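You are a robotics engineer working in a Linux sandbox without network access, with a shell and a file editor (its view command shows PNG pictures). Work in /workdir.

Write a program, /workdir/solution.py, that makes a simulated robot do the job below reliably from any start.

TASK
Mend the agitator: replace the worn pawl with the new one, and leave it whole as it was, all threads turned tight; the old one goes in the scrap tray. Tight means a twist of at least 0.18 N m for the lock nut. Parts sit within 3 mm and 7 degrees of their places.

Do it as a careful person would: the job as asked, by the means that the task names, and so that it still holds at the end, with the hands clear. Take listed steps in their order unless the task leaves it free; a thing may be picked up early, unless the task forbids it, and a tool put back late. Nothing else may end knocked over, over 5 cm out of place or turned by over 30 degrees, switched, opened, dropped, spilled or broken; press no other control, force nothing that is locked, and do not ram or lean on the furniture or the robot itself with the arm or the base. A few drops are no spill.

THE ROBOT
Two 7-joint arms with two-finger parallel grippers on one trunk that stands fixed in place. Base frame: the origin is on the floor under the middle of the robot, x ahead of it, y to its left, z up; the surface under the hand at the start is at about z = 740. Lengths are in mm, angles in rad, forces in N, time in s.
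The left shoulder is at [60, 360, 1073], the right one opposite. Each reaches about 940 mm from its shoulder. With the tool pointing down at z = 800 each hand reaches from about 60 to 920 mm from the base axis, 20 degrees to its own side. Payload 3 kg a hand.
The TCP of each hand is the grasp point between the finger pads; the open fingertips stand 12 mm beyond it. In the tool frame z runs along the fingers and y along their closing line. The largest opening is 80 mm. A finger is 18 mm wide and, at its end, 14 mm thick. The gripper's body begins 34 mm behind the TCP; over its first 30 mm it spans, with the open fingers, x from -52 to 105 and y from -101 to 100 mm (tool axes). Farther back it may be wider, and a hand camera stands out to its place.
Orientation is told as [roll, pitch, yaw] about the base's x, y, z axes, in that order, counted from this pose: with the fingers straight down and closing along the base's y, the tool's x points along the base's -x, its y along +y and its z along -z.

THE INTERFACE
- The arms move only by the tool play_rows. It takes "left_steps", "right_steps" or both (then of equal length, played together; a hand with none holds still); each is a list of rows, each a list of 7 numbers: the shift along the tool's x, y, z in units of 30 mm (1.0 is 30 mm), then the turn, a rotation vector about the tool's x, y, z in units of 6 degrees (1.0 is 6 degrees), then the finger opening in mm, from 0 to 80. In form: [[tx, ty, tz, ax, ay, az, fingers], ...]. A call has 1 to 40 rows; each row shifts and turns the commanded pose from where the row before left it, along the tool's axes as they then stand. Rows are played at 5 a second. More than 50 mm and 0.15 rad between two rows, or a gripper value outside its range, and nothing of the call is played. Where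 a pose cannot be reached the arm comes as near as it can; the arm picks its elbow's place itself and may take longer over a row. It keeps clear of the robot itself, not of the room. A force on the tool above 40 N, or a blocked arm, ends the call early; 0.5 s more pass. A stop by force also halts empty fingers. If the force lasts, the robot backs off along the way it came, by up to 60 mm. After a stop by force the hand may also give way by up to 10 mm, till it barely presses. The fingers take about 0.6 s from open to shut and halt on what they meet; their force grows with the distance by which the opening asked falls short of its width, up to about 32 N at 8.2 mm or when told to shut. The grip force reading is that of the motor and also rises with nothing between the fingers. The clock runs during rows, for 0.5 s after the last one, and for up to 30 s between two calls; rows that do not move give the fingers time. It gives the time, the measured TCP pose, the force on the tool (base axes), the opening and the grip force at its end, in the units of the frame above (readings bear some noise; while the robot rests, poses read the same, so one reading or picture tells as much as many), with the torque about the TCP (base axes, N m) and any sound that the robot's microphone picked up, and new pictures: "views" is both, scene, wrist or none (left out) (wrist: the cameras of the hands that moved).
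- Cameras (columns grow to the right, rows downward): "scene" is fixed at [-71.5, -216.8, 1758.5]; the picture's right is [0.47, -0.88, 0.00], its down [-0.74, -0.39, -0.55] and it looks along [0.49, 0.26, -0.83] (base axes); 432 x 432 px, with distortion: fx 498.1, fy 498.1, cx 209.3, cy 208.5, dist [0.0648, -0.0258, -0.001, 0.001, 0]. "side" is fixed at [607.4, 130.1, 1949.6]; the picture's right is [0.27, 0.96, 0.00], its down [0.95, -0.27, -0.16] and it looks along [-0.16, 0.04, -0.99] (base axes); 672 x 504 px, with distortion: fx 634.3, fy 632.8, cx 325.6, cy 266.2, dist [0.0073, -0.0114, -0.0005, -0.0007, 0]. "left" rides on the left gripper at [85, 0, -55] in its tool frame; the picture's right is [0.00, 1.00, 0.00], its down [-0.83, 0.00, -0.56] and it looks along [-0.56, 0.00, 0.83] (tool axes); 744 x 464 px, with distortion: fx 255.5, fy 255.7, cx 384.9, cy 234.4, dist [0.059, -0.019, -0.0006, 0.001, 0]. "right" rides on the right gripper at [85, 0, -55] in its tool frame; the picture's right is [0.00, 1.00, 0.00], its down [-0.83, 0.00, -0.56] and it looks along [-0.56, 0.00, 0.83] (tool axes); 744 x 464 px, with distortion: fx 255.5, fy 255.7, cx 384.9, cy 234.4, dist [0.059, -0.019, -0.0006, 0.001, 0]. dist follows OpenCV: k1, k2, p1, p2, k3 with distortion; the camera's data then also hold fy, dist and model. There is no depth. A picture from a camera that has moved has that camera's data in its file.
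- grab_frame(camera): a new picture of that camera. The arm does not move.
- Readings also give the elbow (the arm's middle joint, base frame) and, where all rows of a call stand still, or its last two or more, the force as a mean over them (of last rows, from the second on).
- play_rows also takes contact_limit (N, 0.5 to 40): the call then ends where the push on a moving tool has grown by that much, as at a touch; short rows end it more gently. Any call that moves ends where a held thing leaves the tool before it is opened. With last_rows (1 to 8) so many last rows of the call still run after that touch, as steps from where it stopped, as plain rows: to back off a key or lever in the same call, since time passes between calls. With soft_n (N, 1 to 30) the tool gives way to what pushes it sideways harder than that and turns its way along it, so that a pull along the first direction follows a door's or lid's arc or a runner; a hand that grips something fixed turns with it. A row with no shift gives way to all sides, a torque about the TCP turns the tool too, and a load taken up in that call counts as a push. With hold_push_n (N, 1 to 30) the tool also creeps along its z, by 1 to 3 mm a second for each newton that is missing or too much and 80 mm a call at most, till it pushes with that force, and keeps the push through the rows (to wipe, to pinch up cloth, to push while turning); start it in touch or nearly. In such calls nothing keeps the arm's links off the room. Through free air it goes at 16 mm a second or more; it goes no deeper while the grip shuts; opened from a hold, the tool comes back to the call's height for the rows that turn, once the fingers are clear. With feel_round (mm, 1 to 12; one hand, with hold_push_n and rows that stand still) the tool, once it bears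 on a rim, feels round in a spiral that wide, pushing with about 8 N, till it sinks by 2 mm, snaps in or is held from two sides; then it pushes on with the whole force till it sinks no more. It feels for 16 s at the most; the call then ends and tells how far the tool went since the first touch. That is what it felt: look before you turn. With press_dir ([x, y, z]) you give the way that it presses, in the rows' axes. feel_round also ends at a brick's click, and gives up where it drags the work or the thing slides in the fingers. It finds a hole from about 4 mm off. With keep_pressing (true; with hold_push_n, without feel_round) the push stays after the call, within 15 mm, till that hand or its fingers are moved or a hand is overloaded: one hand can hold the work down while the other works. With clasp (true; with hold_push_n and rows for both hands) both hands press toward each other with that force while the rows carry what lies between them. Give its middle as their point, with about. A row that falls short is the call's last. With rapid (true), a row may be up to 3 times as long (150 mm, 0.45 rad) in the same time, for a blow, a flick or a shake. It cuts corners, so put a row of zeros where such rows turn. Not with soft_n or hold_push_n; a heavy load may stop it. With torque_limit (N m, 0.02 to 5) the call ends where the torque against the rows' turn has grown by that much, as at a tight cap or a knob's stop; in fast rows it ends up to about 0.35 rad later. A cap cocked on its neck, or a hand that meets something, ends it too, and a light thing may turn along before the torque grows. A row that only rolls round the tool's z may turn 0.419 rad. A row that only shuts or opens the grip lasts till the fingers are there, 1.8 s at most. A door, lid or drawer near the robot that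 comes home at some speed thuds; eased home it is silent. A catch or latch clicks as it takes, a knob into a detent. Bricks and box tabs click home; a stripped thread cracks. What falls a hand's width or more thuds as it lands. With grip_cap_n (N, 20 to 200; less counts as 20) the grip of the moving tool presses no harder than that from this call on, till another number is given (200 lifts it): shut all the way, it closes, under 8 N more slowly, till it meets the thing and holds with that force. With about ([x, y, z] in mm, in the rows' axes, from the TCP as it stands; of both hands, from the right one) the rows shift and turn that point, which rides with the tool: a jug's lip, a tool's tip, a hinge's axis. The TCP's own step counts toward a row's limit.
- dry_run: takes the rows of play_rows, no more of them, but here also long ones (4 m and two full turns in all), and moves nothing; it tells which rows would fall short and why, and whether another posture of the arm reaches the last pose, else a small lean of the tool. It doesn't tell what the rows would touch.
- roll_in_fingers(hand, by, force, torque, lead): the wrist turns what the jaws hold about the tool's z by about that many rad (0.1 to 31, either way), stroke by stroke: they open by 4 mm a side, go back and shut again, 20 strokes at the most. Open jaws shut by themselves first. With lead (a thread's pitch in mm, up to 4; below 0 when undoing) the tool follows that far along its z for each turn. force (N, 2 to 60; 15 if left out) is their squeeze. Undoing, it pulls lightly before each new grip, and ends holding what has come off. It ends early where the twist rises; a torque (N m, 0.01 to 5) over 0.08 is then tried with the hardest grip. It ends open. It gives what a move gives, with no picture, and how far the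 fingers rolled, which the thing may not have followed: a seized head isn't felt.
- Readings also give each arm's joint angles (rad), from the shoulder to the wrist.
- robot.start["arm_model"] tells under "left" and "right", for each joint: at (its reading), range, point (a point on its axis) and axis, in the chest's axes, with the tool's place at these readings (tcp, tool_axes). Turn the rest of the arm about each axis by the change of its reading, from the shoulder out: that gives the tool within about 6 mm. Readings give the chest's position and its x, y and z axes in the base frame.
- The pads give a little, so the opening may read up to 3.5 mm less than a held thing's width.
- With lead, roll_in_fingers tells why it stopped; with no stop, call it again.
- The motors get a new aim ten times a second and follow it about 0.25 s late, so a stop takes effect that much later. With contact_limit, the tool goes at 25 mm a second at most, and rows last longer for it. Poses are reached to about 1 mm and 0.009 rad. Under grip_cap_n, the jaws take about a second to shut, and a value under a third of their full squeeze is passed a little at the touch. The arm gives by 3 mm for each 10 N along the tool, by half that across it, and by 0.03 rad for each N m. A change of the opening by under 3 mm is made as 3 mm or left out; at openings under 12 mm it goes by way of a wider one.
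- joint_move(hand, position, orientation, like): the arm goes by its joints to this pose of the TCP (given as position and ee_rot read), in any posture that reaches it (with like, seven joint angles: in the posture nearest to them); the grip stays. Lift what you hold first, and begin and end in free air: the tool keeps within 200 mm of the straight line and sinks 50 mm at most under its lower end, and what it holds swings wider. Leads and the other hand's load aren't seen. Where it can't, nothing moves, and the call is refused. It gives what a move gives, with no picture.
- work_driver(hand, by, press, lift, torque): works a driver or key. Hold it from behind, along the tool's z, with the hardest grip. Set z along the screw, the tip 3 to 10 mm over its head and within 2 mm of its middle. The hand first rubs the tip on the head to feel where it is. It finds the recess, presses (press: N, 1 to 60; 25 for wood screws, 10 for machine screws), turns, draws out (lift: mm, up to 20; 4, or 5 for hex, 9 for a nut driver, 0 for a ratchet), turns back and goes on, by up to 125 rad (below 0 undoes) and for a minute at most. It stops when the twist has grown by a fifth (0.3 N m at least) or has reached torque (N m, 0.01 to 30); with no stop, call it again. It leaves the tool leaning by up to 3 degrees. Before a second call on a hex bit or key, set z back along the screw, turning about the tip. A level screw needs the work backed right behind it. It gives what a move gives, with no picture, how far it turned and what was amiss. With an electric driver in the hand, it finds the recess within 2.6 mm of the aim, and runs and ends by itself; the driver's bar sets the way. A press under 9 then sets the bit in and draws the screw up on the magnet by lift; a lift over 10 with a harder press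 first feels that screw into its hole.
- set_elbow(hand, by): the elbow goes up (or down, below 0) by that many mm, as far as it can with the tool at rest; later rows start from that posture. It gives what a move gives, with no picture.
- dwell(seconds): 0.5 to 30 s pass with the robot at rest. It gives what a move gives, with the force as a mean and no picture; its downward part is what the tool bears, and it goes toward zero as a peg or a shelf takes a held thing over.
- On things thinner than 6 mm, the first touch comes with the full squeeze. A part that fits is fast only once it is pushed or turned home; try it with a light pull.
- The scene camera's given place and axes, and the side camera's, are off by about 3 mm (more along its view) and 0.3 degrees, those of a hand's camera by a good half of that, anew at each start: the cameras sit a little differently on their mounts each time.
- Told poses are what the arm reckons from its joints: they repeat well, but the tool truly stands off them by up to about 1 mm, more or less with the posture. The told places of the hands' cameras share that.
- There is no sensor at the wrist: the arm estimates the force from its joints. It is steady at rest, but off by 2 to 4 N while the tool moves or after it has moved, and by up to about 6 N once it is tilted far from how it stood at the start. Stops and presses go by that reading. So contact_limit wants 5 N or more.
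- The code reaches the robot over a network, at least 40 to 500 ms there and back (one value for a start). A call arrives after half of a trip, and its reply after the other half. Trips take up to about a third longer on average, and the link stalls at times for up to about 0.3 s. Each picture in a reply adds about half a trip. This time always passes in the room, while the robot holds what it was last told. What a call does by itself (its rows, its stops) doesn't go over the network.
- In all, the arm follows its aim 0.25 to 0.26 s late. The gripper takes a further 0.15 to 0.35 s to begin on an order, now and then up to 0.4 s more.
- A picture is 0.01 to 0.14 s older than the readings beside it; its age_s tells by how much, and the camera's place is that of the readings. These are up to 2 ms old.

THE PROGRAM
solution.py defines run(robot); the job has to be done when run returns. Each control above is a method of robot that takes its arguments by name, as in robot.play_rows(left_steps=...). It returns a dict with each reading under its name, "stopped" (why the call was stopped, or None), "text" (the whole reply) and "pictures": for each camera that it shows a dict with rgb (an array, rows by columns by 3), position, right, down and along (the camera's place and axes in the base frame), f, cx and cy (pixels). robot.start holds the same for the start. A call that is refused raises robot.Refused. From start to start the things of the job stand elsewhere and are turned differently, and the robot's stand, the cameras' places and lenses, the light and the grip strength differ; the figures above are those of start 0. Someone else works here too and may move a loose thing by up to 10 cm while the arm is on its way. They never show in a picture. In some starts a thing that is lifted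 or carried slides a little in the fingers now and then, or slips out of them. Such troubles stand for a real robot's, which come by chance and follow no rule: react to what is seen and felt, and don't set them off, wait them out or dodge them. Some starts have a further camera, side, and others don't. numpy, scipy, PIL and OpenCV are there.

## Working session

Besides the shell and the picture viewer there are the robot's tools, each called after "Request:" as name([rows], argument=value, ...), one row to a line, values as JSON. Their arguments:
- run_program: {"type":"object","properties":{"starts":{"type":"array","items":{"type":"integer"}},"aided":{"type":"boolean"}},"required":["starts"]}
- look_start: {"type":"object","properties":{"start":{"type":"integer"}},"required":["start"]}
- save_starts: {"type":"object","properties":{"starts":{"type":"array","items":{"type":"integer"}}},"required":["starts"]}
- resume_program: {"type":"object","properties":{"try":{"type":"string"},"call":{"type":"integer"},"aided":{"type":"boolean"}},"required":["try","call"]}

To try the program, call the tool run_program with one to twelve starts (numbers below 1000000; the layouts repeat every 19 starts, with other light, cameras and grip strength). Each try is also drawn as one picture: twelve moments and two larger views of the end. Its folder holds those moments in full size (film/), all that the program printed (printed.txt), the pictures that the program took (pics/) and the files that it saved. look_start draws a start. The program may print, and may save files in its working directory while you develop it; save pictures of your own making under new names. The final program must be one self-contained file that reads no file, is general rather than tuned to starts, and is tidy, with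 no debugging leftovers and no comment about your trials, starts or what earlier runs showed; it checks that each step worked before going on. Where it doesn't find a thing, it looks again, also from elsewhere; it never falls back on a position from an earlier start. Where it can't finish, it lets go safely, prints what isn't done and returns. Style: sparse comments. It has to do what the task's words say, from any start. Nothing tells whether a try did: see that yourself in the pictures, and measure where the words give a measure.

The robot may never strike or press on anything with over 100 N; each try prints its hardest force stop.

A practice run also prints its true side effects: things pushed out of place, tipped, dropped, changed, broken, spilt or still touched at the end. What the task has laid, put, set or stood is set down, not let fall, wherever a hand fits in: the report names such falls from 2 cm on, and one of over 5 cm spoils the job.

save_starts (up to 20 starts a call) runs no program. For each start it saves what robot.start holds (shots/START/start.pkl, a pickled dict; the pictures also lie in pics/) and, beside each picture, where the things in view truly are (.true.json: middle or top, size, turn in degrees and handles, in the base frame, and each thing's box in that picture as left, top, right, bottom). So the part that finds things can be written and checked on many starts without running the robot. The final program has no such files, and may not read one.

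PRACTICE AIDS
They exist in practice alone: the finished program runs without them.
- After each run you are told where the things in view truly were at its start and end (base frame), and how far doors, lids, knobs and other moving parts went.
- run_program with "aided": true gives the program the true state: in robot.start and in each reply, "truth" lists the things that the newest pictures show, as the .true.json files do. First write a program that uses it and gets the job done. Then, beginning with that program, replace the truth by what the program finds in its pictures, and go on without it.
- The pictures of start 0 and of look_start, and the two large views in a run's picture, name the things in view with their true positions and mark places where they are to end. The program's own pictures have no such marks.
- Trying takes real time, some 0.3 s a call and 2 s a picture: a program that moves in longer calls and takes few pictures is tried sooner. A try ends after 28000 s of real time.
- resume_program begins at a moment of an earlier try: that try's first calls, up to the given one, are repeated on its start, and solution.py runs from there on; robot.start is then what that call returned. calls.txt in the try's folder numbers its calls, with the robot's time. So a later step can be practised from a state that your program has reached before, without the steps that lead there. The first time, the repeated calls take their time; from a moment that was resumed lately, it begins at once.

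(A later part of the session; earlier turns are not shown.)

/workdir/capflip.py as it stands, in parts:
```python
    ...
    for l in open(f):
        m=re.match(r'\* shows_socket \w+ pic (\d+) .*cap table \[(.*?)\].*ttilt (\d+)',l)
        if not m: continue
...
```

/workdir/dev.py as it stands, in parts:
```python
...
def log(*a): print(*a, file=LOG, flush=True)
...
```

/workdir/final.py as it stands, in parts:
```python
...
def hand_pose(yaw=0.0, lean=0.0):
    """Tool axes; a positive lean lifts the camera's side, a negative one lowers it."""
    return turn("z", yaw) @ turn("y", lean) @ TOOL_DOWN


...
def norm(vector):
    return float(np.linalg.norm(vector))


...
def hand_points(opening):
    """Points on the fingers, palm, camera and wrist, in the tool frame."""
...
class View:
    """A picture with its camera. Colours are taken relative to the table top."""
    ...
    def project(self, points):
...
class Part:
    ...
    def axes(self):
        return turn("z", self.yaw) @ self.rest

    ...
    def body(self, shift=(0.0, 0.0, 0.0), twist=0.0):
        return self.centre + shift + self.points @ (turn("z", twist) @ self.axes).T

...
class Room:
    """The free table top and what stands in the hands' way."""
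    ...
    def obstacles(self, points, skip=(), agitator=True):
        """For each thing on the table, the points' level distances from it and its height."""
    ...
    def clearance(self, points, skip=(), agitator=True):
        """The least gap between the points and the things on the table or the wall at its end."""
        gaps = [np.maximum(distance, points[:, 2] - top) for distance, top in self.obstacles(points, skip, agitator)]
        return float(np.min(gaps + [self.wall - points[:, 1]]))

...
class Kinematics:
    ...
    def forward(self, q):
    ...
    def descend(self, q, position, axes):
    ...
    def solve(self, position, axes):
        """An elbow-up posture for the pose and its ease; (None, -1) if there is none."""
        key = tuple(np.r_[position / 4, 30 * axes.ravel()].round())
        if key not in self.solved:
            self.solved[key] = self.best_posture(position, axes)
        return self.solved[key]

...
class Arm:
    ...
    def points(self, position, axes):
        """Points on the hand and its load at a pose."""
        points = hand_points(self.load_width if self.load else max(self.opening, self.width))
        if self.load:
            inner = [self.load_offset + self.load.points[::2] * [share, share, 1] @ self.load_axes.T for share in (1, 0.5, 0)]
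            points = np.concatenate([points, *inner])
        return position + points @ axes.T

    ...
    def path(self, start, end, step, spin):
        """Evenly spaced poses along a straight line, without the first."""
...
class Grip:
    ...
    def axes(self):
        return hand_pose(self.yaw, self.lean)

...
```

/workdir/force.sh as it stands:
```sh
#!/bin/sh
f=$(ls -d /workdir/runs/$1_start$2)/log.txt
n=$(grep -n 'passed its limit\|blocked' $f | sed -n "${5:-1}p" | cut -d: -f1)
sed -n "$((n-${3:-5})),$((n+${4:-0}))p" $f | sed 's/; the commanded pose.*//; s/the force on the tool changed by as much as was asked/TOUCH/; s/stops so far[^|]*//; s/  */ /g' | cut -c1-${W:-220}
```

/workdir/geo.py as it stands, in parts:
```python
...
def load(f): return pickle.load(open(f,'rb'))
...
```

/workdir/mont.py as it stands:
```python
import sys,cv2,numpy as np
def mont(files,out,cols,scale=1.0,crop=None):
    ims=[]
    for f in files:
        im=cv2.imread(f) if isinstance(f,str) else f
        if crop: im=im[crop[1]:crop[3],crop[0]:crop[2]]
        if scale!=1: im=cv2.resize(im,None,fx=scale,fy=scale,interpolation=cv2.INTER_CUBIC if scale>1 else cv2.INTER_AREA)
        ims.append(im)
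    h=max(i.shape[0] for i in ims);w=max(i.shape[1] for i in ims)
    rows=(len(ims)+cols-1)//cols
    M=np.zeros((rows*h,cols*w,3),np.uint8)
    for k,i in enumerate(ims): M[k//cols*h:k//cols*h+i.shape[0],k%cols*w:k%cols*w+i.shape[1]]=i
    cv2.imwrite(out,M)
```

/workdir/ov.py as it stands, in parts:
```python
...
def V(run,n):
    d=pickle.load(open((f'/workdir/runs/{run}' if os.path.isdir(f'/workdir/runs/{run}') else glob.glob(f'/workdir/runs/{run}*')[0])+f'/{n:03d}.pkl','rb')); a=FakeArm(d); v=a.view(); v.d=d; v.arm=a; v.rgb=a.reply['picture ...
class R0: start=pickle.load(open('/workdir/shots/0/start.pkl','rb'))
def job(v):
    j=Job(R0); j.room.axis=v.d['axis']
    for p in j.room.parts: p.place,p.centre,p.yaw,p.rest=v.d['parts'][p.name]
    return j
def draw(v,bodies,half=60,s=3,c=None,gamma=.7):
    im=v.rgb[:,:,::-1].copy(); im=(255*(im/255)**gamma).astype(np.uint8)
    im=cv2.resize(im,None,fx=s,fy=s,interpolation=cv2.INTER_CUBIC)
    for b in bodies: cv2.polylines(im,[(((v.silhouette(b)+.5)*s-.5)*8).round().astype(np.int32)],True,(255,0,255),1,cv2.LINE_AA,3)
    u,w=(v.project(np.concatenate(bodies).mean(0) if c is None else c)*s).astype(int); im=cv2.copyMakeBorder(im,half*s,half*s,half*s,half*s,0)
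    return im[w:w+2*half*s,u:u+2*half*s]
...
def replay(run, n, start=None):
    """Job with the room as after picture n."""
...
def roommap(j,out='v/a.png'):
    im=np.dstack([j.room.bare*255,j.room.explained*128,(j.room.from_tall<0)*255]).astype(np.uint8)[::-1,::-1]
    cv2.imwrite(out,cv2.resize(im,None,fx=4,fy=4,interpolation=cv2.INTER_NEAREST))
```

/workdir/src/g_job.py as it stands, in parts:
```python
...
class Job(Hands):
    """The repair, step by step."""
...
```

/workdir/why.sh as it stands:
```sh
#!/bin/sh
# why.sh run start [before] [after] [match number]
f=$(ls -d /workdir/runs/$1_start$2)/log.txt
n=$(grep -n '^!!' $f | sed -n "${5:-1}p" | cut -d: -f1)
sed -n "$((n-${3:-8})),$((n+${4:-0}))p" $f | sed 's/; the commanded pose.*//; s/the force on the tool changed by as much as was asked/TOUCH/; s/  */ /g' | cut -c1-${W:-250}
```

View /workdir/v/a.png

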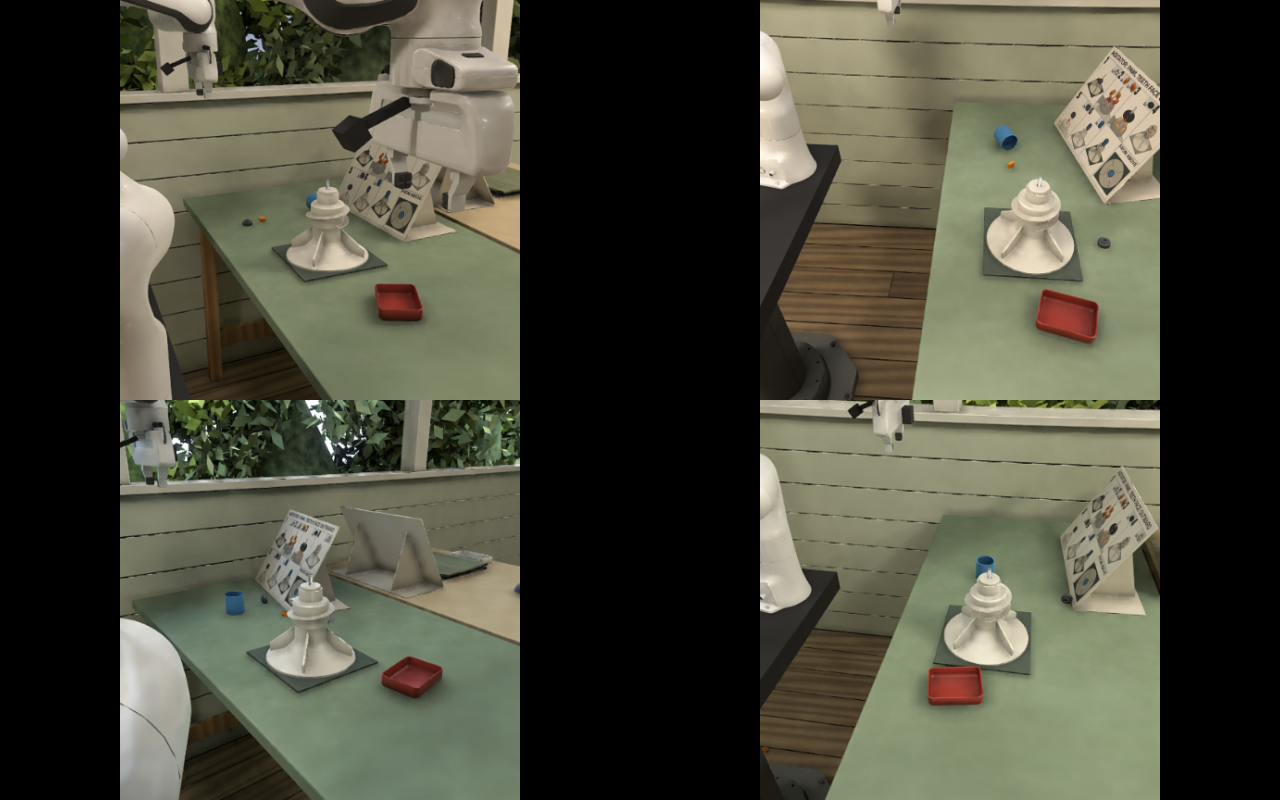

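```bash
cd /workdir && sed -n '730,800p' runs/022_start24/log.txt | grep -v '^    pic' | sed 's/q\[.*\]//; s/  */ /g' | cut -c1-170 | grep -v 'play.*w[0-9.]* F\[[^]]*\] *$'
```

```text
TOSS lock nut h=25 tip=70 t=907
 #488 909s l play [476.1 474.3 798.8] y-121 l70 w38.2 F[ 0.2 -1. 0.1] hardest press of base, trunk or arm so far: 38 N
 #489 910s l play [476.3 474.9 838.4] y-121 l70 w38.2 F[-3. 0.2 0.5] hardest press of base, trunk or arm so far: 38 N
 #490 913s l play [ 476.6 474.4 1078.1] y-121 l70 w80.0 F[-3. -0.2 -1.2] hardest press of base, trunk or arm so far: 38 N
 #491 914s l play [ 476.7 474.1 1099.3] y-121 l70 w80.0 F[-3.3 -0.5 -0.2] hardest press of base, trunk or arm so far: 38 N
 #492 918s l join [ 479.5 480.8 1100. ] y-0 l-0 w80.0 F[0.8 0.9 0.7] hardest press of base, trunk or arm so far: 38 N
 #494 919s l play [ 479.7 478.8 1078.2] y-0 l-0 w80.0 F[-1.5 0.4 1. ] hardest press of base, trunk or arm so far: 38 N
 #495 920s l play [ 479.2 479.8 1009.7] y-0 l0 w80.0 F[-1.4 -1.8 -0.5] hardest press of base, trunk or arm so far: 38 N
 #496 921s l play [ 479.2 479.8 1009.9] y-0 l0 w80.0 F[-0.9 -1.9 -1.2] {'views': 'wrist'} hardest press of base, trunk or arm so far: 38 N
* track lock nut table [494.3 541.3 748. ] yaw 161 tilt 0 ERR [-18.7 85.3 0. ] -91 ttilt 0
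* search DONE True ['lock nut'] t=921.3 (0.1cpu)
 #498 924s l play [518.8 541.3 943.5] y-0 l0 w80.0 F[-0.1 -0.8 0.8] hardest press of base, trunk or arm so far: 38 N
 #499 925s l play [518.6 540.3 909.7] y-0 l0 w80.0 F[-1.7 0. 0.5] hardest press of base, trunk or arm so far: 38 N
 #500 926s l play [518.4 540.3 909.9] y-0 l0 w80.0 F[-1.5 -0.3 0.5] {'views': 'wrist'} hardest press of base, trunk or arm so far: 38 N
 #501 928s l play [562.7 541.6 806. ] y-0 l0 w80.0 F[-0.8 1.6 0. ] hardest press of base, trunk or arm so far: 38 N
 #502 928s l play [562.6 541.8 806. ] y-0 l0 w80.0 F[-0.7 1.1 -1. ] {'views': 'wrist'} hardest press of base, trunk or arm so far: 38 N
 #503 930s l play [495.6 541.2 802.7] y-0 l-0 w80.0 F[-1.1 -2.2 0.2] hardest press of base, trunk or arm so far: 38 N
 #504 931s l play [495.6 541. 802. ] y-0 l-0 w80.0 F[-1.8 -2.1 0.5] {'views': 'wrist'} hardest press of base, trunk or arm so far: 38 N
* measure pics [97, 98] match 0.55 lock nut table [495.6 541.6 748. ] yaw 161 tilt 180 ERR [-17.4 85.6 -0. ] -91 ttilt 0 (0.0cpu)
* measure pics [97, 98] match 0.55 lock nut table [495.6 541.6 742.1] yaw 161 tilt 0 ERR [-17.4 85.6 -5.9] -91 ttilt 0 (0.0cpu)
* examine True tumbled True pic 98 lock nut table [495.6 541.6 748. ] yaw 161 tilt 180 ERR [-17.4 85.6 -0. ] -91 ttilt 0 (0.3cpu)
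* recover DONE ['lock nut'] t=930.6 (0.4cpu)
 #505 935s l play [ 495.9 541.3 1076.6] y-0 l-0 w53.8 F[-2.8 -1.2 -1. ] hardest press of base, trunk or arm so far: 38 N
 #506 936s l play [ 496.1 541.6 1098.9] y-0 l-0 w53.8 F[-2.7 -0.3 -1.3] hardest press of base, trunk or arm so far: 38 N
 #507 938s l join [ 474. 548.9 1099.5] y-18 l-33 w53.8 F[-0.1 -1.2 -1.2] hardest press of base, trunk or arm so far: 38 N
 #509 939s l play [ 473.2 549.6 1077.9] y-18 l-33 w53.8 F[-3.6 -1.7 0. ] hardest press of base, trunk or arm so far: 38 N
 #510 941s l play [473.3 549.9 893.3] y-19 l-33 w53.8 F[-2.7 -1.3 0.1] hardest press of base, trunk or arm so far: 38 N
 #511 942s l play [473.2 550. 892.8] y-19 l-33 w53.8 F[-2.9 -1.3 0.6] {'views': 'wrist'} hardest press of base, trunk or arm so far: 38 N
 #512 944s l play [489.8 544.1 787.9] y-19 l-33 w53.8 F[-0.2 -1.7 -0.3] hardest press of base, trunk or arm so far: 38 N
 #513 945s l play [489.8 544.1 787.9] y-19 l-33 w53.8 F[-0.4 -1.8 -0.4] {'views': 'wrist'} hardest press of base, trunk or arm so far: 38 N
* measure pics [99, 100] match 0.42 lock nut table [495.6 541.6 748. ] yaw 161 tilt 180 ERR [-17.4 85.6 -0. ] -91 ttilt 0 (0.0cpu)
* miss DONE ['lock nut'] t=945.1 (0.0cpu)
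* inspect False left yaw -19 lean -33 lock nut lost [495.6 541.6 748. ] yaw 161 tilt 180 ERR [-17.4 85.6 -0. ] -91 ttilt 0 (0.2cpu)
 #514 948s l play [ 490.5 542.8 1078.2] y-19 l-33 w80.0 F[ 0.4 -1.7 -2.2] hardest press of base, trunk or arm so far: 38 N
 #515 949s l play [ 489.9 543.7 1099.7] y-19 l-33 w80.0 F[-2.2 -1.4 -1.6] hardest press of base, trunk or arm so far: 38 N
 #516 951s l join [ 495.9 541.3 1100.3] y0 l0 w80.0 F[-1. -2.5 -0.4] hardest press of base, trunk or arm so far: 38 N
 #518 952s l play [ 494.9 541.9 1078. ] y-0 l0 w80.0 F[-1.3 -1.2 -1. ] hardest press of base, trunk or arm so far: 38 N
 #519 953s l play [ 495.4 541.9 1010.1] y-0 l0 w80.0 F[-0.3 -1.6 0.9] hardest press of base, trunk or arm so far: 38 N
 #520 954s l play [ 495.4 541.9 1010.2] y-0 l-0 w80.0 F[-0.3 -1.4 0.6] {'views': 'wrist'} hardest press of base, trunk or arm so far: 38 N
* search DONE True ['lock nut'] t=954.1 (0.1cpu)
 #522 956s l play [521.2 541.7 966.6] y-0 l-0 w80.0 F[-1.3 -2.3 0.3] hardest press of base, trunk or arm so far: 38 N
 #523 957s l play [521.4 541.7 909.5] y-0 l-0 w80.0 F[-1.6 0. 0.1] hardest press of base, trunk or arm so far: 38 N
 #524 958s l play [521.5 541.8 909.3] y-0 l-0 w80.0 F[-1.5 -0.4 -0.3] {'views': 'wrist'} hardest press of base, trunk or arm so far: 38 N
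 #525 959s l play [564.6 542.2 805.2] y-0 l-0 w80.0 F[ 0.9 1.4 -0.4] hardest press of base, trunk or arm so far: 38 N
 #526 960s l play [564.4 542.2 805.4] y-0 l-0 w80.0 F[ 0.4 1. -0.8] {'views': 'wrist'} hardest press of base, trunk or arm so far: 38 N
 #527 962s l play [495.6 541. 803.2] y-0 l-0 w80.0 F[ 0.9 -1.5 -0.2] hardest press of base, trunk or arm so far: 38 N
 #528 963s l play [495.7 541. 803.2] y-0 l-0 w80.0 F[ 0.6 -1.5 -0.3] {'views': 'wrist'} hardest press of base, trunk or arm so far: 38 N
* measure pics [103, 104] match 0.59 lock nut table [495.6 541.7 748.1] yaw 161 tilt 180 ERR [-17.4 85.7 0.1] -91 ttilt 0 (0.0cpu)
* measure pics [103, 104] match 0.60 lock nut table [495.6 541.7 742.1] yaw 161 tilt 0 ERR [-17.4 85.7 -5.9] -91 ttilt 0 (0.0cpu)
* examine True tumbled True pic 104 lock nut table [495.6 541.7 748.1] yaw 161 tilt 180 ERR [-17.4 85.7 0.1] -91 ttilt 0 (0.3cpu)
 #529 966s l play [ 496.3 542.1 1077.1] y-0 l-0 w53.8 F[ 0.5 -1.2 1.1] hardest press of base, trunk or arm so far: 38 N
 #530 967s l play [ 496.3 542.3 1099.1] y0 l-0 w53.8 F[-0.9 -0.3 0.1] hardest press of base, trunk or arm so far: 38 N
 #531 969s l join [ 473.6 549.7 1099.4] y-19 l-33 w53.8 F[-1.3 -1.1 0.2] hardest press of base, trunk or arm so far: 38 N
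 #533 970s l play [ 472.9 548.3 1077.1] y-19 l-33 w53.8 F[-2.6 0.1 2. ] hardest press of base, trunk or arm so far: 38 N
 #534 972s l play [473.2 548.9 893.1] y-19 l-33 w53.8 F[-2.2 -1.6 1.1] hardest press of base, trunk or arm so far: 38 N
 #535 973s l play [473. 549. 892.9] y-19 l-33 w53.8 F[-2.4 -1.8 0.8] {'views': 'wrist'} hardest press of base, trunk or arm so far: 38 N
 #536 975s l play [489.5 543.4 788.9] y-18 l-33 w53.8 F[-1.5 -0.8 0. ] hardest press of base, trunk or arm so far: 38 N
 #537 976s l play [489.5 543.4 788.8] y-18 l-33 w53.8 F[-1.4 -0.9 -0.1] {'views': 'wrist'} hardest press of base, trunk or arm so far: 38 N
* measure pics [105, 106] match 0.25 lock nut table [495.6 541.7 748.1] yaw 161 tilt 180 ERR [-17.4 85.7 0.1] -91 ttilt 0 (0.0cpu)
```

```bash
cd /workdir && grep -H '^\* find_teeth' runs/02[012]_*/log.txt | sed 's/runs\///; s/_start/ /; s/\/log.txt:\* find_teeth//; s/new pawl table \[[^]]*\]//; s/  */ /g; s/ *(.*cpu)//' | cut -c1-190 | grep '^022'
```

```text
022 24 True pic 7 amp [1.6 3. 2.5 1.7 2.1 1.5] ph [54.7 75.2 86.2 56.1 81.4 85.1] yaw -163 tilt 0 ERR [-1.1 -0.6 0.4] 0 ttilt 0
022 24 True pic 25 amp [1.1 1.9 1.9 0.4 0.6 1.6] ph [-10.5 -19.1 -25.9 9.4 14.9 7.4] yaw 116 tilt 0 ERR [ 0.5 -1.8 -0.3] 0 ttilt 180
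022 24 True pic 37 amp [0.6 3.2 4.1 2.6 3.9 2.7] ph [ 78.9 103. 123.7 67.1 89.6 107.6] yaw 75 tilt 0 ERR [ 0.6 -1.8 0.4] -0 ttilt 0
022 24 True pic 61 amp [0.7 3.4 4. 2.6 3.9 2.4] ph [ 83.1 108.4 125.9 68.7 92. 110.9] yaw 74 tilt 0 ERR [ 1. -1.1 0.7] 0 ttilt 0
022 25 True pic 7 amp [0. 0.2 1.4 1. 2.5 2.9] ph [ 0. 59.1 73. 42.5 64.5 90.7] yaw -48 tilt 0 ERR [-0.8 0.5 1. ] -0 ttilt 0
022 25 True pic 19 amp [0. 1.3 3.2 1.5 2.5 2.4] ph [39. 59.8 81.1 30. 51.4 55.3] yaw 173 tilt 0 ERR [0.5 0.3 0.5] -0 ttilt 0
022 25 True pic 25 amp [0.1 2.8 4.9 0.4 2.1 2.5] ph [-24.1 -38. -51. -23.3 -31.1 -53.5] yaw 71 tilt 180 ERR [ 34.4 699. -1.6] -102 ttilt 0
022 25 True pic 37 amp [0. 1.5 4.2 1.1 2.5 2.7] ph [ 69.4 84.5 108.9 40. 65. 92.1] yaw 71 tilt 0 ERR [-0.2 -0.5 0.6] -0 ttilt 0
022 25 True pic 52 amp [0. 0.6 2.9 1. 3. 3.9] ph [ 0. 54.2 83.4 32.8 53.3 80.6] yaw 129 tilt 0 ERR [ 0.1 -0.6 1. ] 0 ttilt 0
022 25 True pic 58 amp [0. 1.3 3.7 1. 2.9 3.8] ph [ 1.2 8.3 27.7 -14.5 9.8 31.8] yaw -116 tilt 0 ERR [0.4 0.8 2.5] 1 ttilt 0
022 26 True pic 7 amp [0.8 4. 4.7 0.9 2.6 2.4] ph [31.7 48.3 68. 24.1 46.3 73.5] yaw -8 tilt 0 ERR [-0. -0.4 0.7] -1 ttilt 0
022 27 True pic 7 amp [0. 0.8 2.5 1.2 3. 3.5] ph [50.4 64.8 80.2 39.9 58.9 82.7] yaw -148 tilt 0 ERR [0.5 0.1 1. ] 0 ttilt 0
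022 28 True pic 7 amp [2. 2.9 2.2 2.6 3.4 2.5] ph [ 77.2 100.8 124.9 65.9 92.6 117.6] yaw 103 tilt 0 ERR [0.8 0.1 0.3] -1 ttilt 0
022 28 True pic 19 amp [0. 1.3 3.1 1. 2.6 3.1] ph [23.7 35. 57. 14.5 38.8 62. ] yaw 149 tilt 0 ERR [ 0.6 -0.7 0.6] -0 ttilt 0
022 29 True pic 7 amp [2.4 3.8 3.4 0.7 1.4 1.3] ph [40.6 51.6 63.6 30.4 48.7 70.8] yaw -60 tilt 0 ERR [-0.5 0.4 0.3] 1 ttilt 0
022 29 True pic 25 amp [0.1 2.7 4.9 0.6 1.3 1.2] ph [21.4 37.5 55.6 19. 35.2 58. ] yaw -80 tilt 0 ERR [-0. 0.5 1.9] -1 ttilt 0
022 29 True pic 40 amp [0. 0.7 2.3 1.1 1.6 1.3] ph [49.2 48.7 56.6 37. 57.4 61.7] yaw -136 tilt 0 ERR [-0.3 0.2 1.3] -0 ttilt 0
022 29 True pic 52 amp [0.3 3.1 3.4 0.2 0.3 0.3] ph [-73.3 -77.7 -91. 91.8 21.6 -48.4] yaw -46 tilt 180 ERR [ -0.3 1. -42.6] -0 ttilt 173
022 29 True pic 64 amp [0.1 2. 3.5 2. 3.4 3.4] ph [48.4 68.5 93.6 44.7 65.3 92.2] yaw 134 tilt 0 ERR [-0.3 0.1 0.5] -0 ttilt 0
022 30 True pic 7 amp [1.2 3.2 3.6 2. 2.1 1.9] ph [35.4 59.1 83.3 18.1 36.7 47.1] yaw -176 tilt 0 ERR [-0.2 -0.5 0.7] -0 ttilt 0
022 30 True pic 42 amp [4. 6.3 2.9 4.3 3.3 0.9] ph [41.9 64.3 78.9 36.6 68.3 96.4] yaw 51 tilt 0 ERR [0.1 0.4 2.1] -0 ttilt 0
022 30 True pic 54 amp [0. 0.5 3.1 0.8 2.6 3.2] ph [ 0. 58.6 95.7 38. 55.7 85.8] yaw 98 tilt 0 ERR [ 0.7 -0.4 1.2] -0 ttilt 0
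022 31 True pic 7 amp [0. 0.5 1.3 1.5 3.3 3.4] ph [65.2 61. 74.7 42.9 66.2 86.8] yaw -170 tilt 0 ERR [-0.4 -1. 0.1] -1 ttilt 0
022 32 True pic 7 amp [0.7 2.2 2.3 1.7 2.1 1.5] ph [45.1 67.5 87.1 38.1 60.6 76.5] yaw 157 tilt 0 ERR [ 0.3 -0.6 0.5] 0 ttilt 0
022 33 True pic 7 amp [0. 1. 1.8 1.9 3.6 3.8] ph [ 87.8 82.8 106.8 52.5 77.8 107.8] yaw 126 tilt 0 ERR [-0.3 -1.6 0.5] -1 ttilt 0
022 33 True pic 28 amp [0. 1.9 3.6 1.7 2.2 1.6] ph [11.1 31.5 45.2 12.5 38.7 37.3] yaw -165 tilt 0 ERR [0.1 0.1 0.5] 0 ttilt 0
022 34 True pic 7 amp [1. 2.2 2.7 0.3 0.5 1.8] ph [29.3 48. 61.4 22.5 11.7 13.1] yaw -115 tilt 0 ERR [0.4 0.3 0.9] -0 ttilt 0
022 34 True pic 29 amp [0.1 1.5 3.5 0.5 1. 1.2] ph [ -77.7 -96.1 -120.8 -45.3 -80.6 -100. ] yaw -107 tilt 180 ERR [-0.3 0.3 -1.1] 0 ttilt 180
022 34 True pic 41 amp [0. 1.4 3.6 1.4 3.6 4.5] ph [48.1 66.2 91.9 32.5 58. 93.9] yaw 102 tilt 0 ERR [ 0.3 -0.8 1.1] -1 ttilt 0
022 34 True pic 54 amp [0. 0.3 2.7 0.2 1.1 1.6] ph [ 0. -83.2 -111.9 -65.1 -54.9 -75.4] yaw -132 tilt 180 ERR [ 0.5 0.3 -1.3] 0 ttilt 180
022 34 True pic 68 amp [0. 1.6 3.8 1.6 2.7 3. ] ph [40.9 56.3 74.3 23.2 51.3 67.6] yaw 51 tilt 0 ERR [0.2 0.6 0.8] 0 ttilt 0
022 34 True pic 89 amp [0.1 2.3 5.4 1.2 2.7 2.8] ph [31.8 47.7 69.7 14.7 36.4 65.2] yaw 48 tilt 0 ERR [-0.4 -0.6 1. ] 0 ttilt 0
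022 35 True pic 7 amp [0. 0.3 2. 0.6 1.8 2.2] ph [ 0. 4.7 16.9 -16.9 11.5 37.3] yaw 130 tilt 0 ERR [ 1.5 -0.1 0.6] -1 ttilt 0
```

```bash
cd /workdir && cat > t1.py <<'E'
from ov import *
ims=[]
for n in (97,98,99,100,105,106):
    v=V('022_start24',n); j=job(v); p=j.nut; p.centre=np.array([495.6,541.6,748]); p.rest=p.rests[-1]; p.place='table'
    ims.append(draw(v,[p.body()],half=70,s=2))
for pa in ('black','dark'):
  for n in (97,98,99,100,105,106):
    v=V('022_start24',n); v.rgb=np.dstack([(v.paints[pa].clip(0,1)*255).astype(np.uint8)]*3)
    ims.append(draw(v,[p.body()],half=70,s=2,gamma=1))
mont(ims,'v/a.png',6,.9)
E
python t1.py
```

```text
(no output)
```

View /workdir/v/a.png

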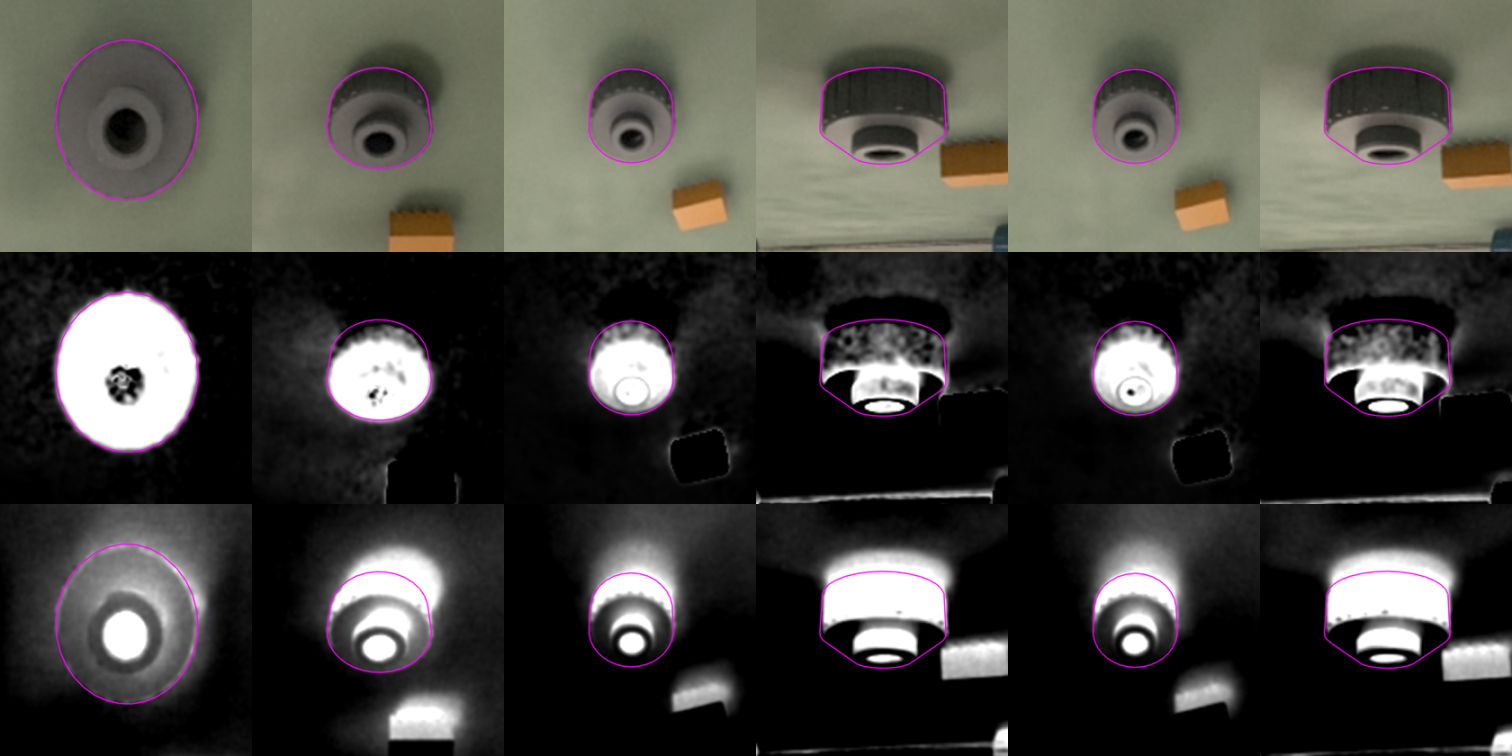

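```bash
cd /workdir && sed -n '245,250p' runs/022_start25/calls.txt | cut -c1-200; python - <<'E'
from ov import *
j=Job(R0); c=j.left.chain
print(c.zero); print(c.points); print(c.axes); print(c.tcp)
print([round(norm(c.points[i+1]-c.points[i])) for i in range(6)], norm(c.tcp-c.points[6]))
E
grep -H 'hardest press' runs/0{19,2}*/log.txt | sed 's/.*runs\///; s/\/log.txt: *#/ /; s/ .*hardest press of base, trunk or arm so far:/ /' | awk '{k=$1" "$2; if(!(k in s)){s[k]=1; printf "%s:%s  ", $1,$2}}'
```

```text
245 456.4 s play_rows
246 457.0 s dry_run
247 458.1 s play_rows
248 461.8 s play_rows
249 463.1 s play_rows
250 463.7 s dry_run
[ 0.07 -0.43  0.12  2.14  0.05  1.43  0.18]
[[  60.06  359.92 1073.1 ]
 [  60.06  359.92 1073.1 ]
 [ -71.05  369.67 1360.4 ]
 [   2.46  354.5  1394.5 ]
 [ 387.59  282.45 1421.9 ]
 [ 387.59  282.45 1421.9 ]
 [ 474.29  267.19 1314.9 ]]
[[ 0.    0.   -1.  ]
 [ 0.07  1.    0.  ]
 [ 0.42 -0.03 -0.91]
 [ 0.18  0.98  0.05]
 [-0.97  0.17  0.14]
 [ 0.17  0.98  0.  ]
 [-0.   -0.    1.  ]]
[ 474.39  267.29 1214.9 ]
[0, 316, 82, 393, 0, 139] 100.000099999966
022_start24:32  022_start24:38  022_start25:33  
```

```bash
cd /workdir && cat > t2.py <<'E'
from ov import *
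ims=[]
for st in (0,4,6,9):
  R0.start=pickle.load(open(f'shots/{st}/start.pkl','rb')); j=Job(R0)
  for name in ('scene','side'):
    if name not in R0.start['pictures']: continue
    pic=R0.start['pictures'][name]; v=View(pic); im=np.ascontiguousarray(pic['rgb'][:,:,::-1])
    for a in j.arms:
        tcp,tool,P,A=a.chain.forward(np.array(R0.start[a.side+'_joint angles']))
        def ball(c,r,col):
            if (c-v.origin)@v.axes[2]<100: return
            cv2.circle(im,tuple(v.project(c).astype(int).tolist()),int(r*v.focal[0]/((c-v.origin)@v.axes[2])),col,1)
        for s in (0,100,200,300,384): ball(P[5]+s*A[4],55,(0,0,255))
        ball(P[5]+75*A[5],45,(255,0,0)); ball(P[5]-75*A[5],45,(0,255,0)); ball(P[6]+107*A[6],50,(0,255,255))
    ims.append(cv2.resize(im,(int(im.shape[1]*504/im.shape[0]),504)))
mont(ims[:6],'v/a.png',3,.8)
E
python t2.py
```

```text
(no output)
```

View /workdir/v/a.png

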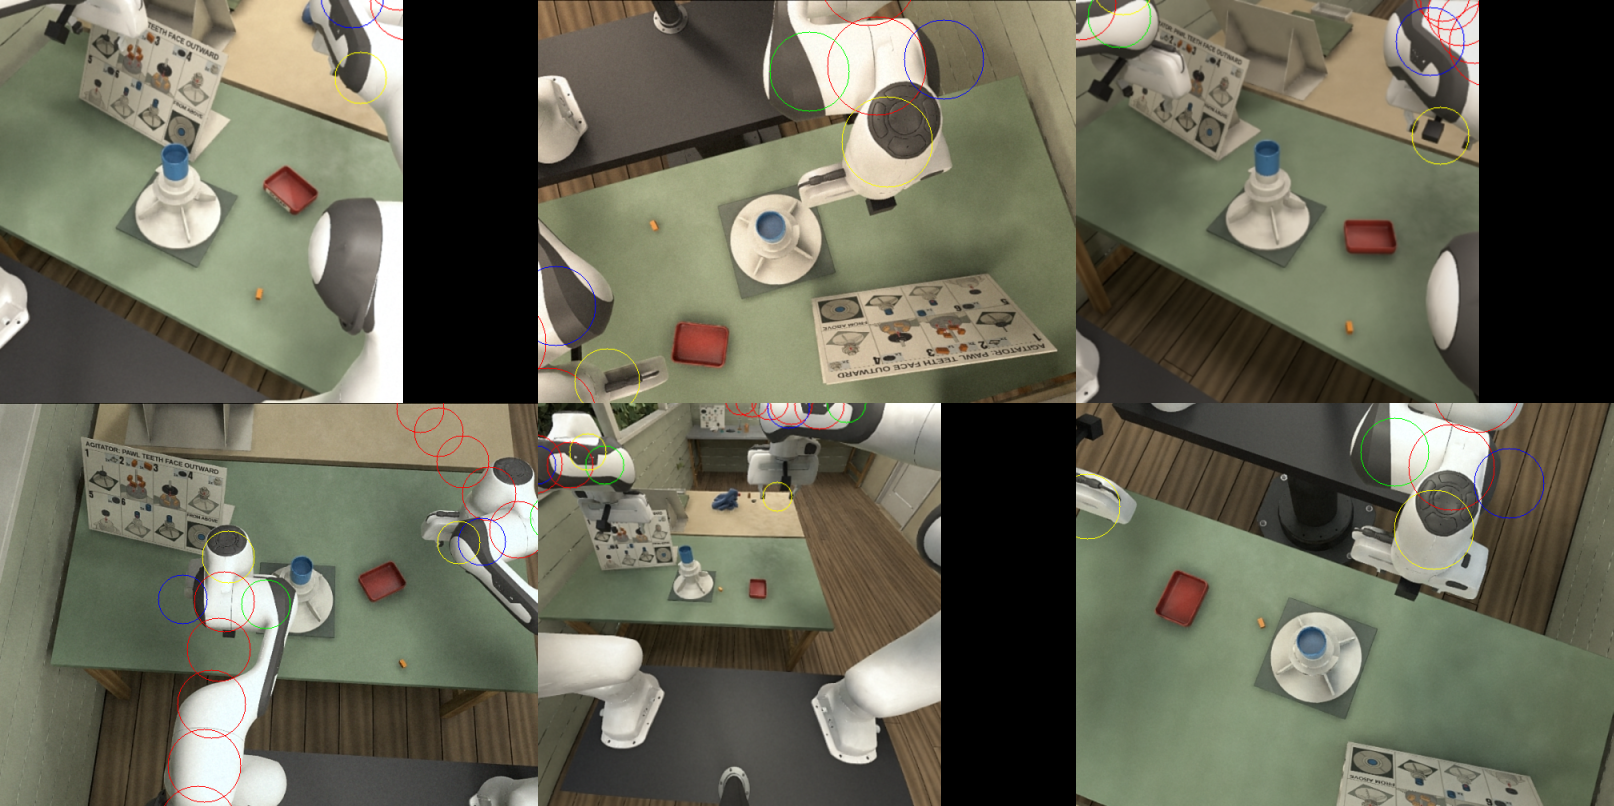

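```bash
cd /workdir && cat > armchk.py <<'E'
from ov import *
import re
def balls(ch,q,sign):
    P,A=ch.forward(q)[2:]
    return np.array([P[5]+s*A[4]-sign*o*A[5] for s,o in ((0,0),(0,75),(65,75),(130,70),(190,35),(250,0),(320,0),(384,0))]+[P[3],P[6]+107*A[6]])
pat=re.compile(r'  #(\d+) \d+s (\w) (\w+) \[(.*?)\] y(\S+) l(\S+) w.*?q\[(.*?)\]')
for f in sorted(glob.glob('runs/02[12]_*/log.txt')):
    run=f.split('/')[1]; st=int(run.split('start')[1]); R0.start=pickle.load(open(f'shots/{st}/start.pkl','rb'))
    last=None; out=[]; n=0; worst=(999,0); 
    j=None
    for l in open(f):
        m=re.match(r'    pic (\d+)',l)
        if m and int(m[1])>=8:
            d=pickle.load(open(f'runs/{run}/{int(m[1]):03d}.pkl','rb'))
            if j is None: j=replay(run,8)
            for p in j.room.parts: p.place,p.centre,p.yaw,p.rest=d['parts'][p.name]
        m=pat.match(l)
        if not m or j is None or j.room.axis is None: continue
        a=j.left if m[2]=='l' else j.right; pos=np.array(m[4].split(),float)
        if pos[2]>1000: continue
        ax=hand_pose(float(m[5]),float(m[6])); q=a.chain.descend(np.array(m[7].split(),float),pos,ax)
        if q is None: q=np.array(m[7].split(),float)
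        b=balls(a.chain,q,a.sign)
        gaps=np.array([np.maximum(dd,b[:,2]-top) for dd,top in j.room.obstacles(b)])-55
        hit='passed its limit' in l or 'blocked' in l
        k=np.unravel_index(gaps.argmin(),gaps.shape)
        if hit:
            qp=a.chain.solve(pos,ax)[0]; g2=999 if qp is None else j.room.clearance(balls(a.chain,qp,a.sign))-55
            out.append(f'HIT#{m[1]}:{gaps.min():.0f}({"T" if k[0]==0 else "a"}{k[1]})/plan{g2:.0f}')
        elif gaps.min()<worst[0]: worst=(gaps.min(),m[1],"T" if k[0]==0 else "a",k[1])
    print(run,'min %.0f #%s %s%s'%worst if worst[1] else '',*out[:6])
E
python armchk.py
```

```text
021_start0 min -80 #107 a7
021_start1 min -62 #122 a9
021_start10 min -63 #112 a6
021_start13 min -103 #127 a7
021_start14 min -110 #123 a6
021_start16 min -87 #121 a6
021_start18 min -74 #118 a7 HIT#283:152(a1)/plan152
021_start2 min -147 #151 a7
021_start3 min -98 #124 a6
021_start7 min -87 #224 a6 HIT#359:152(a1)/plan152
021_start8 min 42 #139 a0
021_start9 min -67 #123 a6 HIT#289:162(a1)/plan162
022_start24 min -20 #644 a1 HIT#643:-20(a1)/plan-42
022_start25 min -41 #46 a7 HIT#248:-6(a1)/plan27 HIT#251:-17(a1)/plan11 HIT#254:-37(a1)/plan-8 HIT#257:-38(a1)/plan-9
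022_start26 min 50 #41 a1
022_start27 min -63 #31 a9 HIT#113:70(a9)/plan70
022_start28 min -58 #906 a9 HIT#164:70(a9)/plan70
022_start29 min -13 #175 a1
022_start30 min -22 #1009 a1 HIT#87:-1(a1)/plan-2 HIT#126:-5(a1)/plan-7 HIT#326:73(a9)/plan73
022_start31 min -129 #750 T9 HIT#112:73(a9)/plan73 HIT#730:7(T0)/plan7
022_start32 min -15 #709 a1 HIT#81:74(a9)/plan73 HIT#706:-14(a1)/plan-36
022_start33 min -62 #115 a9 HIT#234:72(a9)/plan72
022_start34 min -21 #209 a1 HIT#51:-2(a1)/plan11 HIT#208:-21(a1)/plan-1
022_start35 min -52 #866 T9 HIT#131:72(a9)/plan72 HIT#779:-27(T9)/plan-27
```

```bash
cd /workdir && cat > armchk2.py <<'E'
from ov import *
import re
def balls(ch,q,sign):
    P,A=ch.forward(q)[2:]; A=sign*A
    return np.array([P[5]+s*A[4]-o*A[5] for s,o in ((0,0),(0,75),(65,75),(130,70),(190,35),(250,0),(320,0),(384,0))]+[P[3],P[6]+107*A[6]])
pat=re.compile(r'  #(\d+) \d+s (\w) (\w+) \[(.*?)\] y(\S+) l(\S+) w.*?q\[(.*?)\]')
E1,E2,E3=[],[],[]
for f in sorted(glob.glob('runs/022_*/log.txt'))[:6]:
    run=f.split('/')[1]; st=int(run.split('start')[1]); R0.start=pickle.load(open(f'shots/{st}/start.pkl','rb')); j=Job(R0)
    last={}
    for l in open(f):
        m=pat.match(l)
        if not m: continue
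        a=j.left if m[2]=='l' else j.right; pos=np.array(m[4].split(),float); ax=hand_pose(float(m[5]),float(m[6]))
        q=a.chain.descend(np.array(m[7].split(),float),pos,ax)
        if q is None: last.pop(m[2],0); continue
        if m[2] in last and m[3]=='play' and pos[2]<950 and norm(pos-last[m[2]][0])>120:
            p0,a0,qq=last[m[2]]
            for pose in a.path((p0,a0),(pos,ax),60,20):
                qq=a.chain.descend(qq,*pose)
                if qq is None: break
            qp=a.chain.solve(pos,ax)[0]
            if qq is not None and qp is not None:
                b=balls(a.chain,q,a.sign)
                E1.append(np.linalg.norm(balls(a.chain,qq,a.sign)-b,axis=1)); E2.append(np.linalg.norm(balls(a.chain,qp,a.sign)-b,axis=1))
        last[m[2]]=(pos,ax,q)
for E in (E1,E2): print(len(E)); print(np.percentile(E,[50,90,99],axis=0).round())
E
python armchk2.py; grep -h DRY runs/022*/log.txt | head -3
```

```text
257
[[ 0.  0.  0.  1.  1.  1.  1.  2.  1.  0.]
 [ 2.  3.  4.  5.  5.  6.  8.  9.  7.  0.]
 [16. 22. 26. 29. 35. 34. 41. 46. 36.  0.]]
257
[[  1.   1.   2.   3.   3.   4.   5.   6.   4.   0.]
 [ 11.  14.  20.  33.  39.  46.  54.  61.  45.   1.]
 [ 70.  92. 127. 172. 198. 219. 265. 309. 258.   2.]]
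  #22 DRY left hand would fall short: row 4 (row 4: the arm is stretched; short by 24.0 mm and 0.0 rad; another posture of the arm reaches the last pose)
  #25 DRY left hand would fall short: row 4 (row 4: the arm is stretched; short by 25.0 mm and 0.0 rad; another posture of the arm reaches the last pose)
  #908 DRY right hand would fall short: row 10 (row 10: the arm is stretched; short by 1.0 mm and 0.087 rad; another posture of the arm reaches the last pose)
```

```bash
cd /workdir && W=210 ./why.sh 022 26 7 12 2; echo; W=200 ./force.sh 022 31 6 0 2
```

```text
 #20 36s l play [ 593.1 -22.6 1099.5] y-0 l0 w38.4 F[ 1.2 0. -0.3] q[ 0.6 0.3 0. 1.6 -0. 1.3 0.6] 
 #21 41s l join [ 571.4 5.5 1100.4] y172 l-35 w38.4 F[2.5 1.5 0.5] q[ 0.5 0.7 0.1 1. 0.2 2. -2.7] 
 #22 DRY left hand would fall short: row 4 (row 4: the arm is stretched; short by 24.0 mm and 0.0 rad; another posture of the arm reaches the last pose)
 #23 45s l join [ 379.7 520.2 1150.4] y0 l-0 w38.4 F[ 3.3 0.9 -0.9] q[-0.4 -0.6 -0. 2.5 -0. 1.3 -0.5] 
 #24 49s l join [ 571.2 5. 1100. ] y172 l-35 w38.4 F[4.1 1.7 1.1] q[ 0.5 0.7 0.1 1. 0.2 2.1 -2.7] 
 #25 DRY left hand would fall short: row 4 (row 4: the arm is stretched; short by 25.0 mm and 0.0 rad; another posture of the arm reaches the last pose)
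!! travel Unreachable the left hand could not get to [616. -25. 897.]
!! inspect Unreachable the left hand could not get to [616. -25. 897.]
 #26 54s l join [ 618. -25.6 1100.8] y-8 l0 w38.4 F[1.7 0.7 0.6] q[ 0.6 0.4 -0. 1.4 0. 1.3 0.5] 
 #28 55s l play [ 617.4 -25.9 1078. ] y-8 l0 w46.4 F[1.1 2.6 1. ] q[ 0.6 0.4 -0. 1.5 0. 1.2 0.5] 
 #29 57s l play [618.5 -25.3 888.9] y-8 l-0 w46.4 F[0.6 0.6 0.9] q[ 0.6 0.6 -0. 1.7 -0. 0.9 0.5] 
 #30 58s l play [618.4 -25.3 888.9] y-8 l-0 w46.4 F[0.8 0.3 0.5] q[ 0.6 0.6 -0. 1.7 -0. 0.9 0.5] {'views': 'wrist'} 
 pic 9 
 #31 59s l play [593.4 -22. 788.7] y-8 l-0 w46.4 F[ 2.4 0.2 -0.1] q[ 0.6 0.7 0. 1.8 -0. 0.6 0.5] 
 #32 60s l play [593.3 -21.8 788.9] y-8 l-0 w46.4 F[ 2.3 0.2 -0.3] q[ 0.6 0.7 0. 1.8 -0. 0.6 0.5] {'views': 'wrist'} 
 pic 10 
* measure pics [9, 10] match 0.93 new pawl table [593.5 -22.3 748.5] yaw -7 tilt 0 ERR [ 0.5 -0.3 0.5] -0 ttilt 0 (0.0cpu)
* inspect True left yaw -7 lean 0 new pawl table [593.5 -22.3 748.5] yaw -7 tilt 0 ERR [ 0.5 -0.3 0.5] -0 ttilt 0 (0.2cpu)
 #33 61s l play [593.4 -21.9 762.6] y-7 l0 w46.4 F[ 0.6 0.8 -1.5] q[ 0.6 0.8 0. 1.8 -0. 0.6 0.5] 
 #34 62s l play [593.6 -22.3 754.2] y-8 l0 w46.4 F[ 1.2 1.2 -0.6] q[ 0.6 0.8 0. 1.7 -0. 0.6 0.5] {'contact_limit': 6} 

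 #727 1272s l play [ 683.3 320.4 1078.2] y-20 l-0 w80.1 F[ 1. -1.5 -2.9] q[ 0.1 0.2 -0. 1.8 0. 1.2 -0.3] 
 #728 1273s l play [684. 320. 909.9] y-20 l-0 w80.1 F[ 0.3 -3.2 -2.8] q[ 0.1 0.4 -0. 1.9 0. 0.8 -0.3] 
 #729 1274s l play [684. 320. 909.5] y-20 l-0 w80.1 F[ 0.7 -2.9 -2.6] q[ 0.1 0.4 -0. 1.9 0. 0.8 -0.3] {'views': 'wrist'} 
 truth lock nut [655.0, 331.0, 754.0] -57.0 90
 truth leaflet [808.0, 518.0, 873.0] -106.0 0
 pic 141 
 #730 1276s l play [701.6 316.5 864.8] y-20 l0 w80.1 F[ 0.9 -2.3 -0.3] q[ 0.1 0.6 -0. 1.9 0. 0.7 -0.3] | stopped in row 4 (left hand): the force on the tool passed its limit at 40 N (the readings are 
```

```bash
cd /workdir && cat > t3.py <<'E'
from ov import *
j=replay('022_start31',141,31)
roommap(j,'v/b.png'); m=cv2.imread('v/b.png')
for p in np.array([701.6,316.5,864.8])+hand_points(80)@hand_pose(-20).T:
    i=(p[:2]-Room.CORNER)/10; cv2.circle(m,(int((199.5-i[1])*4),int((129.5-i[0])*4)),1,(0,255,255),-1)
v=V('022_start31',141); f=cv2.imread(sorted(glob.glob('runs/022_start31/film/*'))[-1])
mont([m,v.rgb[:,:,::-1].copy(),f],'v/a.png',2,.8)
print([(p.name,p.place,p.centre) for p in j.room.parts])
E
python t3.py; grep -n 'leaflet' runs/022_start31/log.txt | head; W=260 ./force.sh 022 31 0 3 2;  grep -n '^!!' runs/022_start26/log.txt | sed -n 1,8p; W=180 ./why.sh 022 26 9 0 3
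```

```text
[('cap', 'table', array([571.14, 481.93, 770.3 ])), ('lock nut', 'table', array([659.72, 329.51, 755.2 ])), ('auger', 'seat', array([560.28, 110.56, 883.  ])), ('retainer', 'seat', array([560.28, 110.56, 877.  ])), ('worn pawl', 'seat', None), ('new pawl', 'tray', array([560.03, 136.57, 858.  ])), ('scrap tray', 'table', array([ 563.22, -194.72,  754.  ]))]
66:      truth leaflet [804.0, 517.0, 873.0] -107.0 0
525:      truth leaflet [807.0, 517.0, 873.0] -107.0 0
1053:      truth leaflet [808.0, 518.0, 873.0] -106.0 0
1060:      truth leaflet [810.0, 535.0, 873.0] -107.0 0
1064:      truth leaflet [845.0, 536.0, 873.0] -99.0 0
1081:      truth leaflet [858.0, 532.0, 873.0] -96.0 0
1093:      truth leaflet [869.0, 533.0, 873.0] -94.0 0
 #730 1276s l play [701.6 316.5 864.8] y-20 l0 w80.1 F[ 0.9 -2.3 -0.3] q[ 0.1 0.6 -0. 1.9 0. 0.7 -0.3] | stopped in row 4 (left hand): the force on the tool passed its limit at 40 N (the readings are from after the stop)
 #731 1277s l play [701.7 316.5 864.9] y-20 l-0 w80.1 F[ 0.9 -2.7 -0.5] q[ 0.1 0.5 -0. 1.9 0. 0.7 -0.3] 
!! examine Unreachable the left hand could not get to [726. 312. 806.]
 #733 1280s l play [670.7 358.5 909.5] y70 l0 w80.1 F[ 0.2 -2.2 -3.2] q[ 0.3 0.4 -0.3 2. 0.2 0.8 1.1] 
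46:!! travel Unreachable the left hand could not get to [616. -25. 897.]
47:!! inspect Unreachable the left hand could not get to [616. -25. 897.]
105:!! travel Unreachable the left hand could not get to [ 655.  601. 1078.]
108:!! travel Unreachable the left hand could not get to [ 655.  600. 1078.]
111:!! travel Unreachable the left hand could not get to [ 654.  599. 1078.]
114:!! travel Unreachable the left hand could not get to [ 653.  598. 1078.]
117:!! travel Unreachable the left hand could not get to [ 652.  597. 1078.]
120:!! travel Unreachable the left hand could not get to [ 651.  595. 1078.]
 #61 99s l play [627.5 539.3 791.4] y49 l-34 w21.1 F[ 3.9 0.7 -2.1] q[-1.1 0.8 0.8 2.1 -1.9 0.7 2. ] 
 #62 102s l play [655.1 601.3 931.4] y-21 l-45 w21.1 F[ 1.3 0.7 -0.8] q[-1. 0.8 0.5 1.6 -2.5 -0.6 1.5] 
 #63 104s l play [655.3 601.6 931.8] y-21 l-45 w43.1 F[ 1.7 -0.1 -0.2] q[-1. 0.8 0.5 1.6 -2.5 -0.6 1.5] heard: thud
 #64 106s r dwel [ 380.8 -519.6 1150.3] y0 l-0 w80.0 F[0.1 0.2 1.2] q[-0.4 -0.6 -0. 2.5 -0. 1.3 -0.5] {'seconds': 2} 
TOSS new pawl h=160 tip=11 t=106
 #65 107s l play [655.3 601.6 931.8] y-21 l-45 w31.2 F[ 1.6 -0.1 -0.3] q[-1. 0.8 0.5 1.6 -2.5 -0.6 1.5] 
 #66 109s l play [654.6 600.4 970.9] y-20 l-45 w31.2 F[ 1.4 1.6 -1.5] q[-1.1 0.8 0.7 1.5 -2.8 -0.6 1.9] 
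 #67 110s l play [654.7 600.3 970.8] y-21 l-45 w80.0 F[ 1.5 1.6 -1.5] q[-1.1 0.8 0.7 1.5 -2.8 -0.6 1.9] left hand out of reach, approached as far as the arm can: row 1 (row 1: join
 #68 111s l play [654.7 600.3 970.8] y-21 l-45 w80.0 F[ 1.5 1.5 -1.5] q[-1.1 0.8 0.7 1.5 -2.8 -0.6 1.9] 
!! travel Unreachable the left hand could not get to [ 655. 601. 1078.]
```

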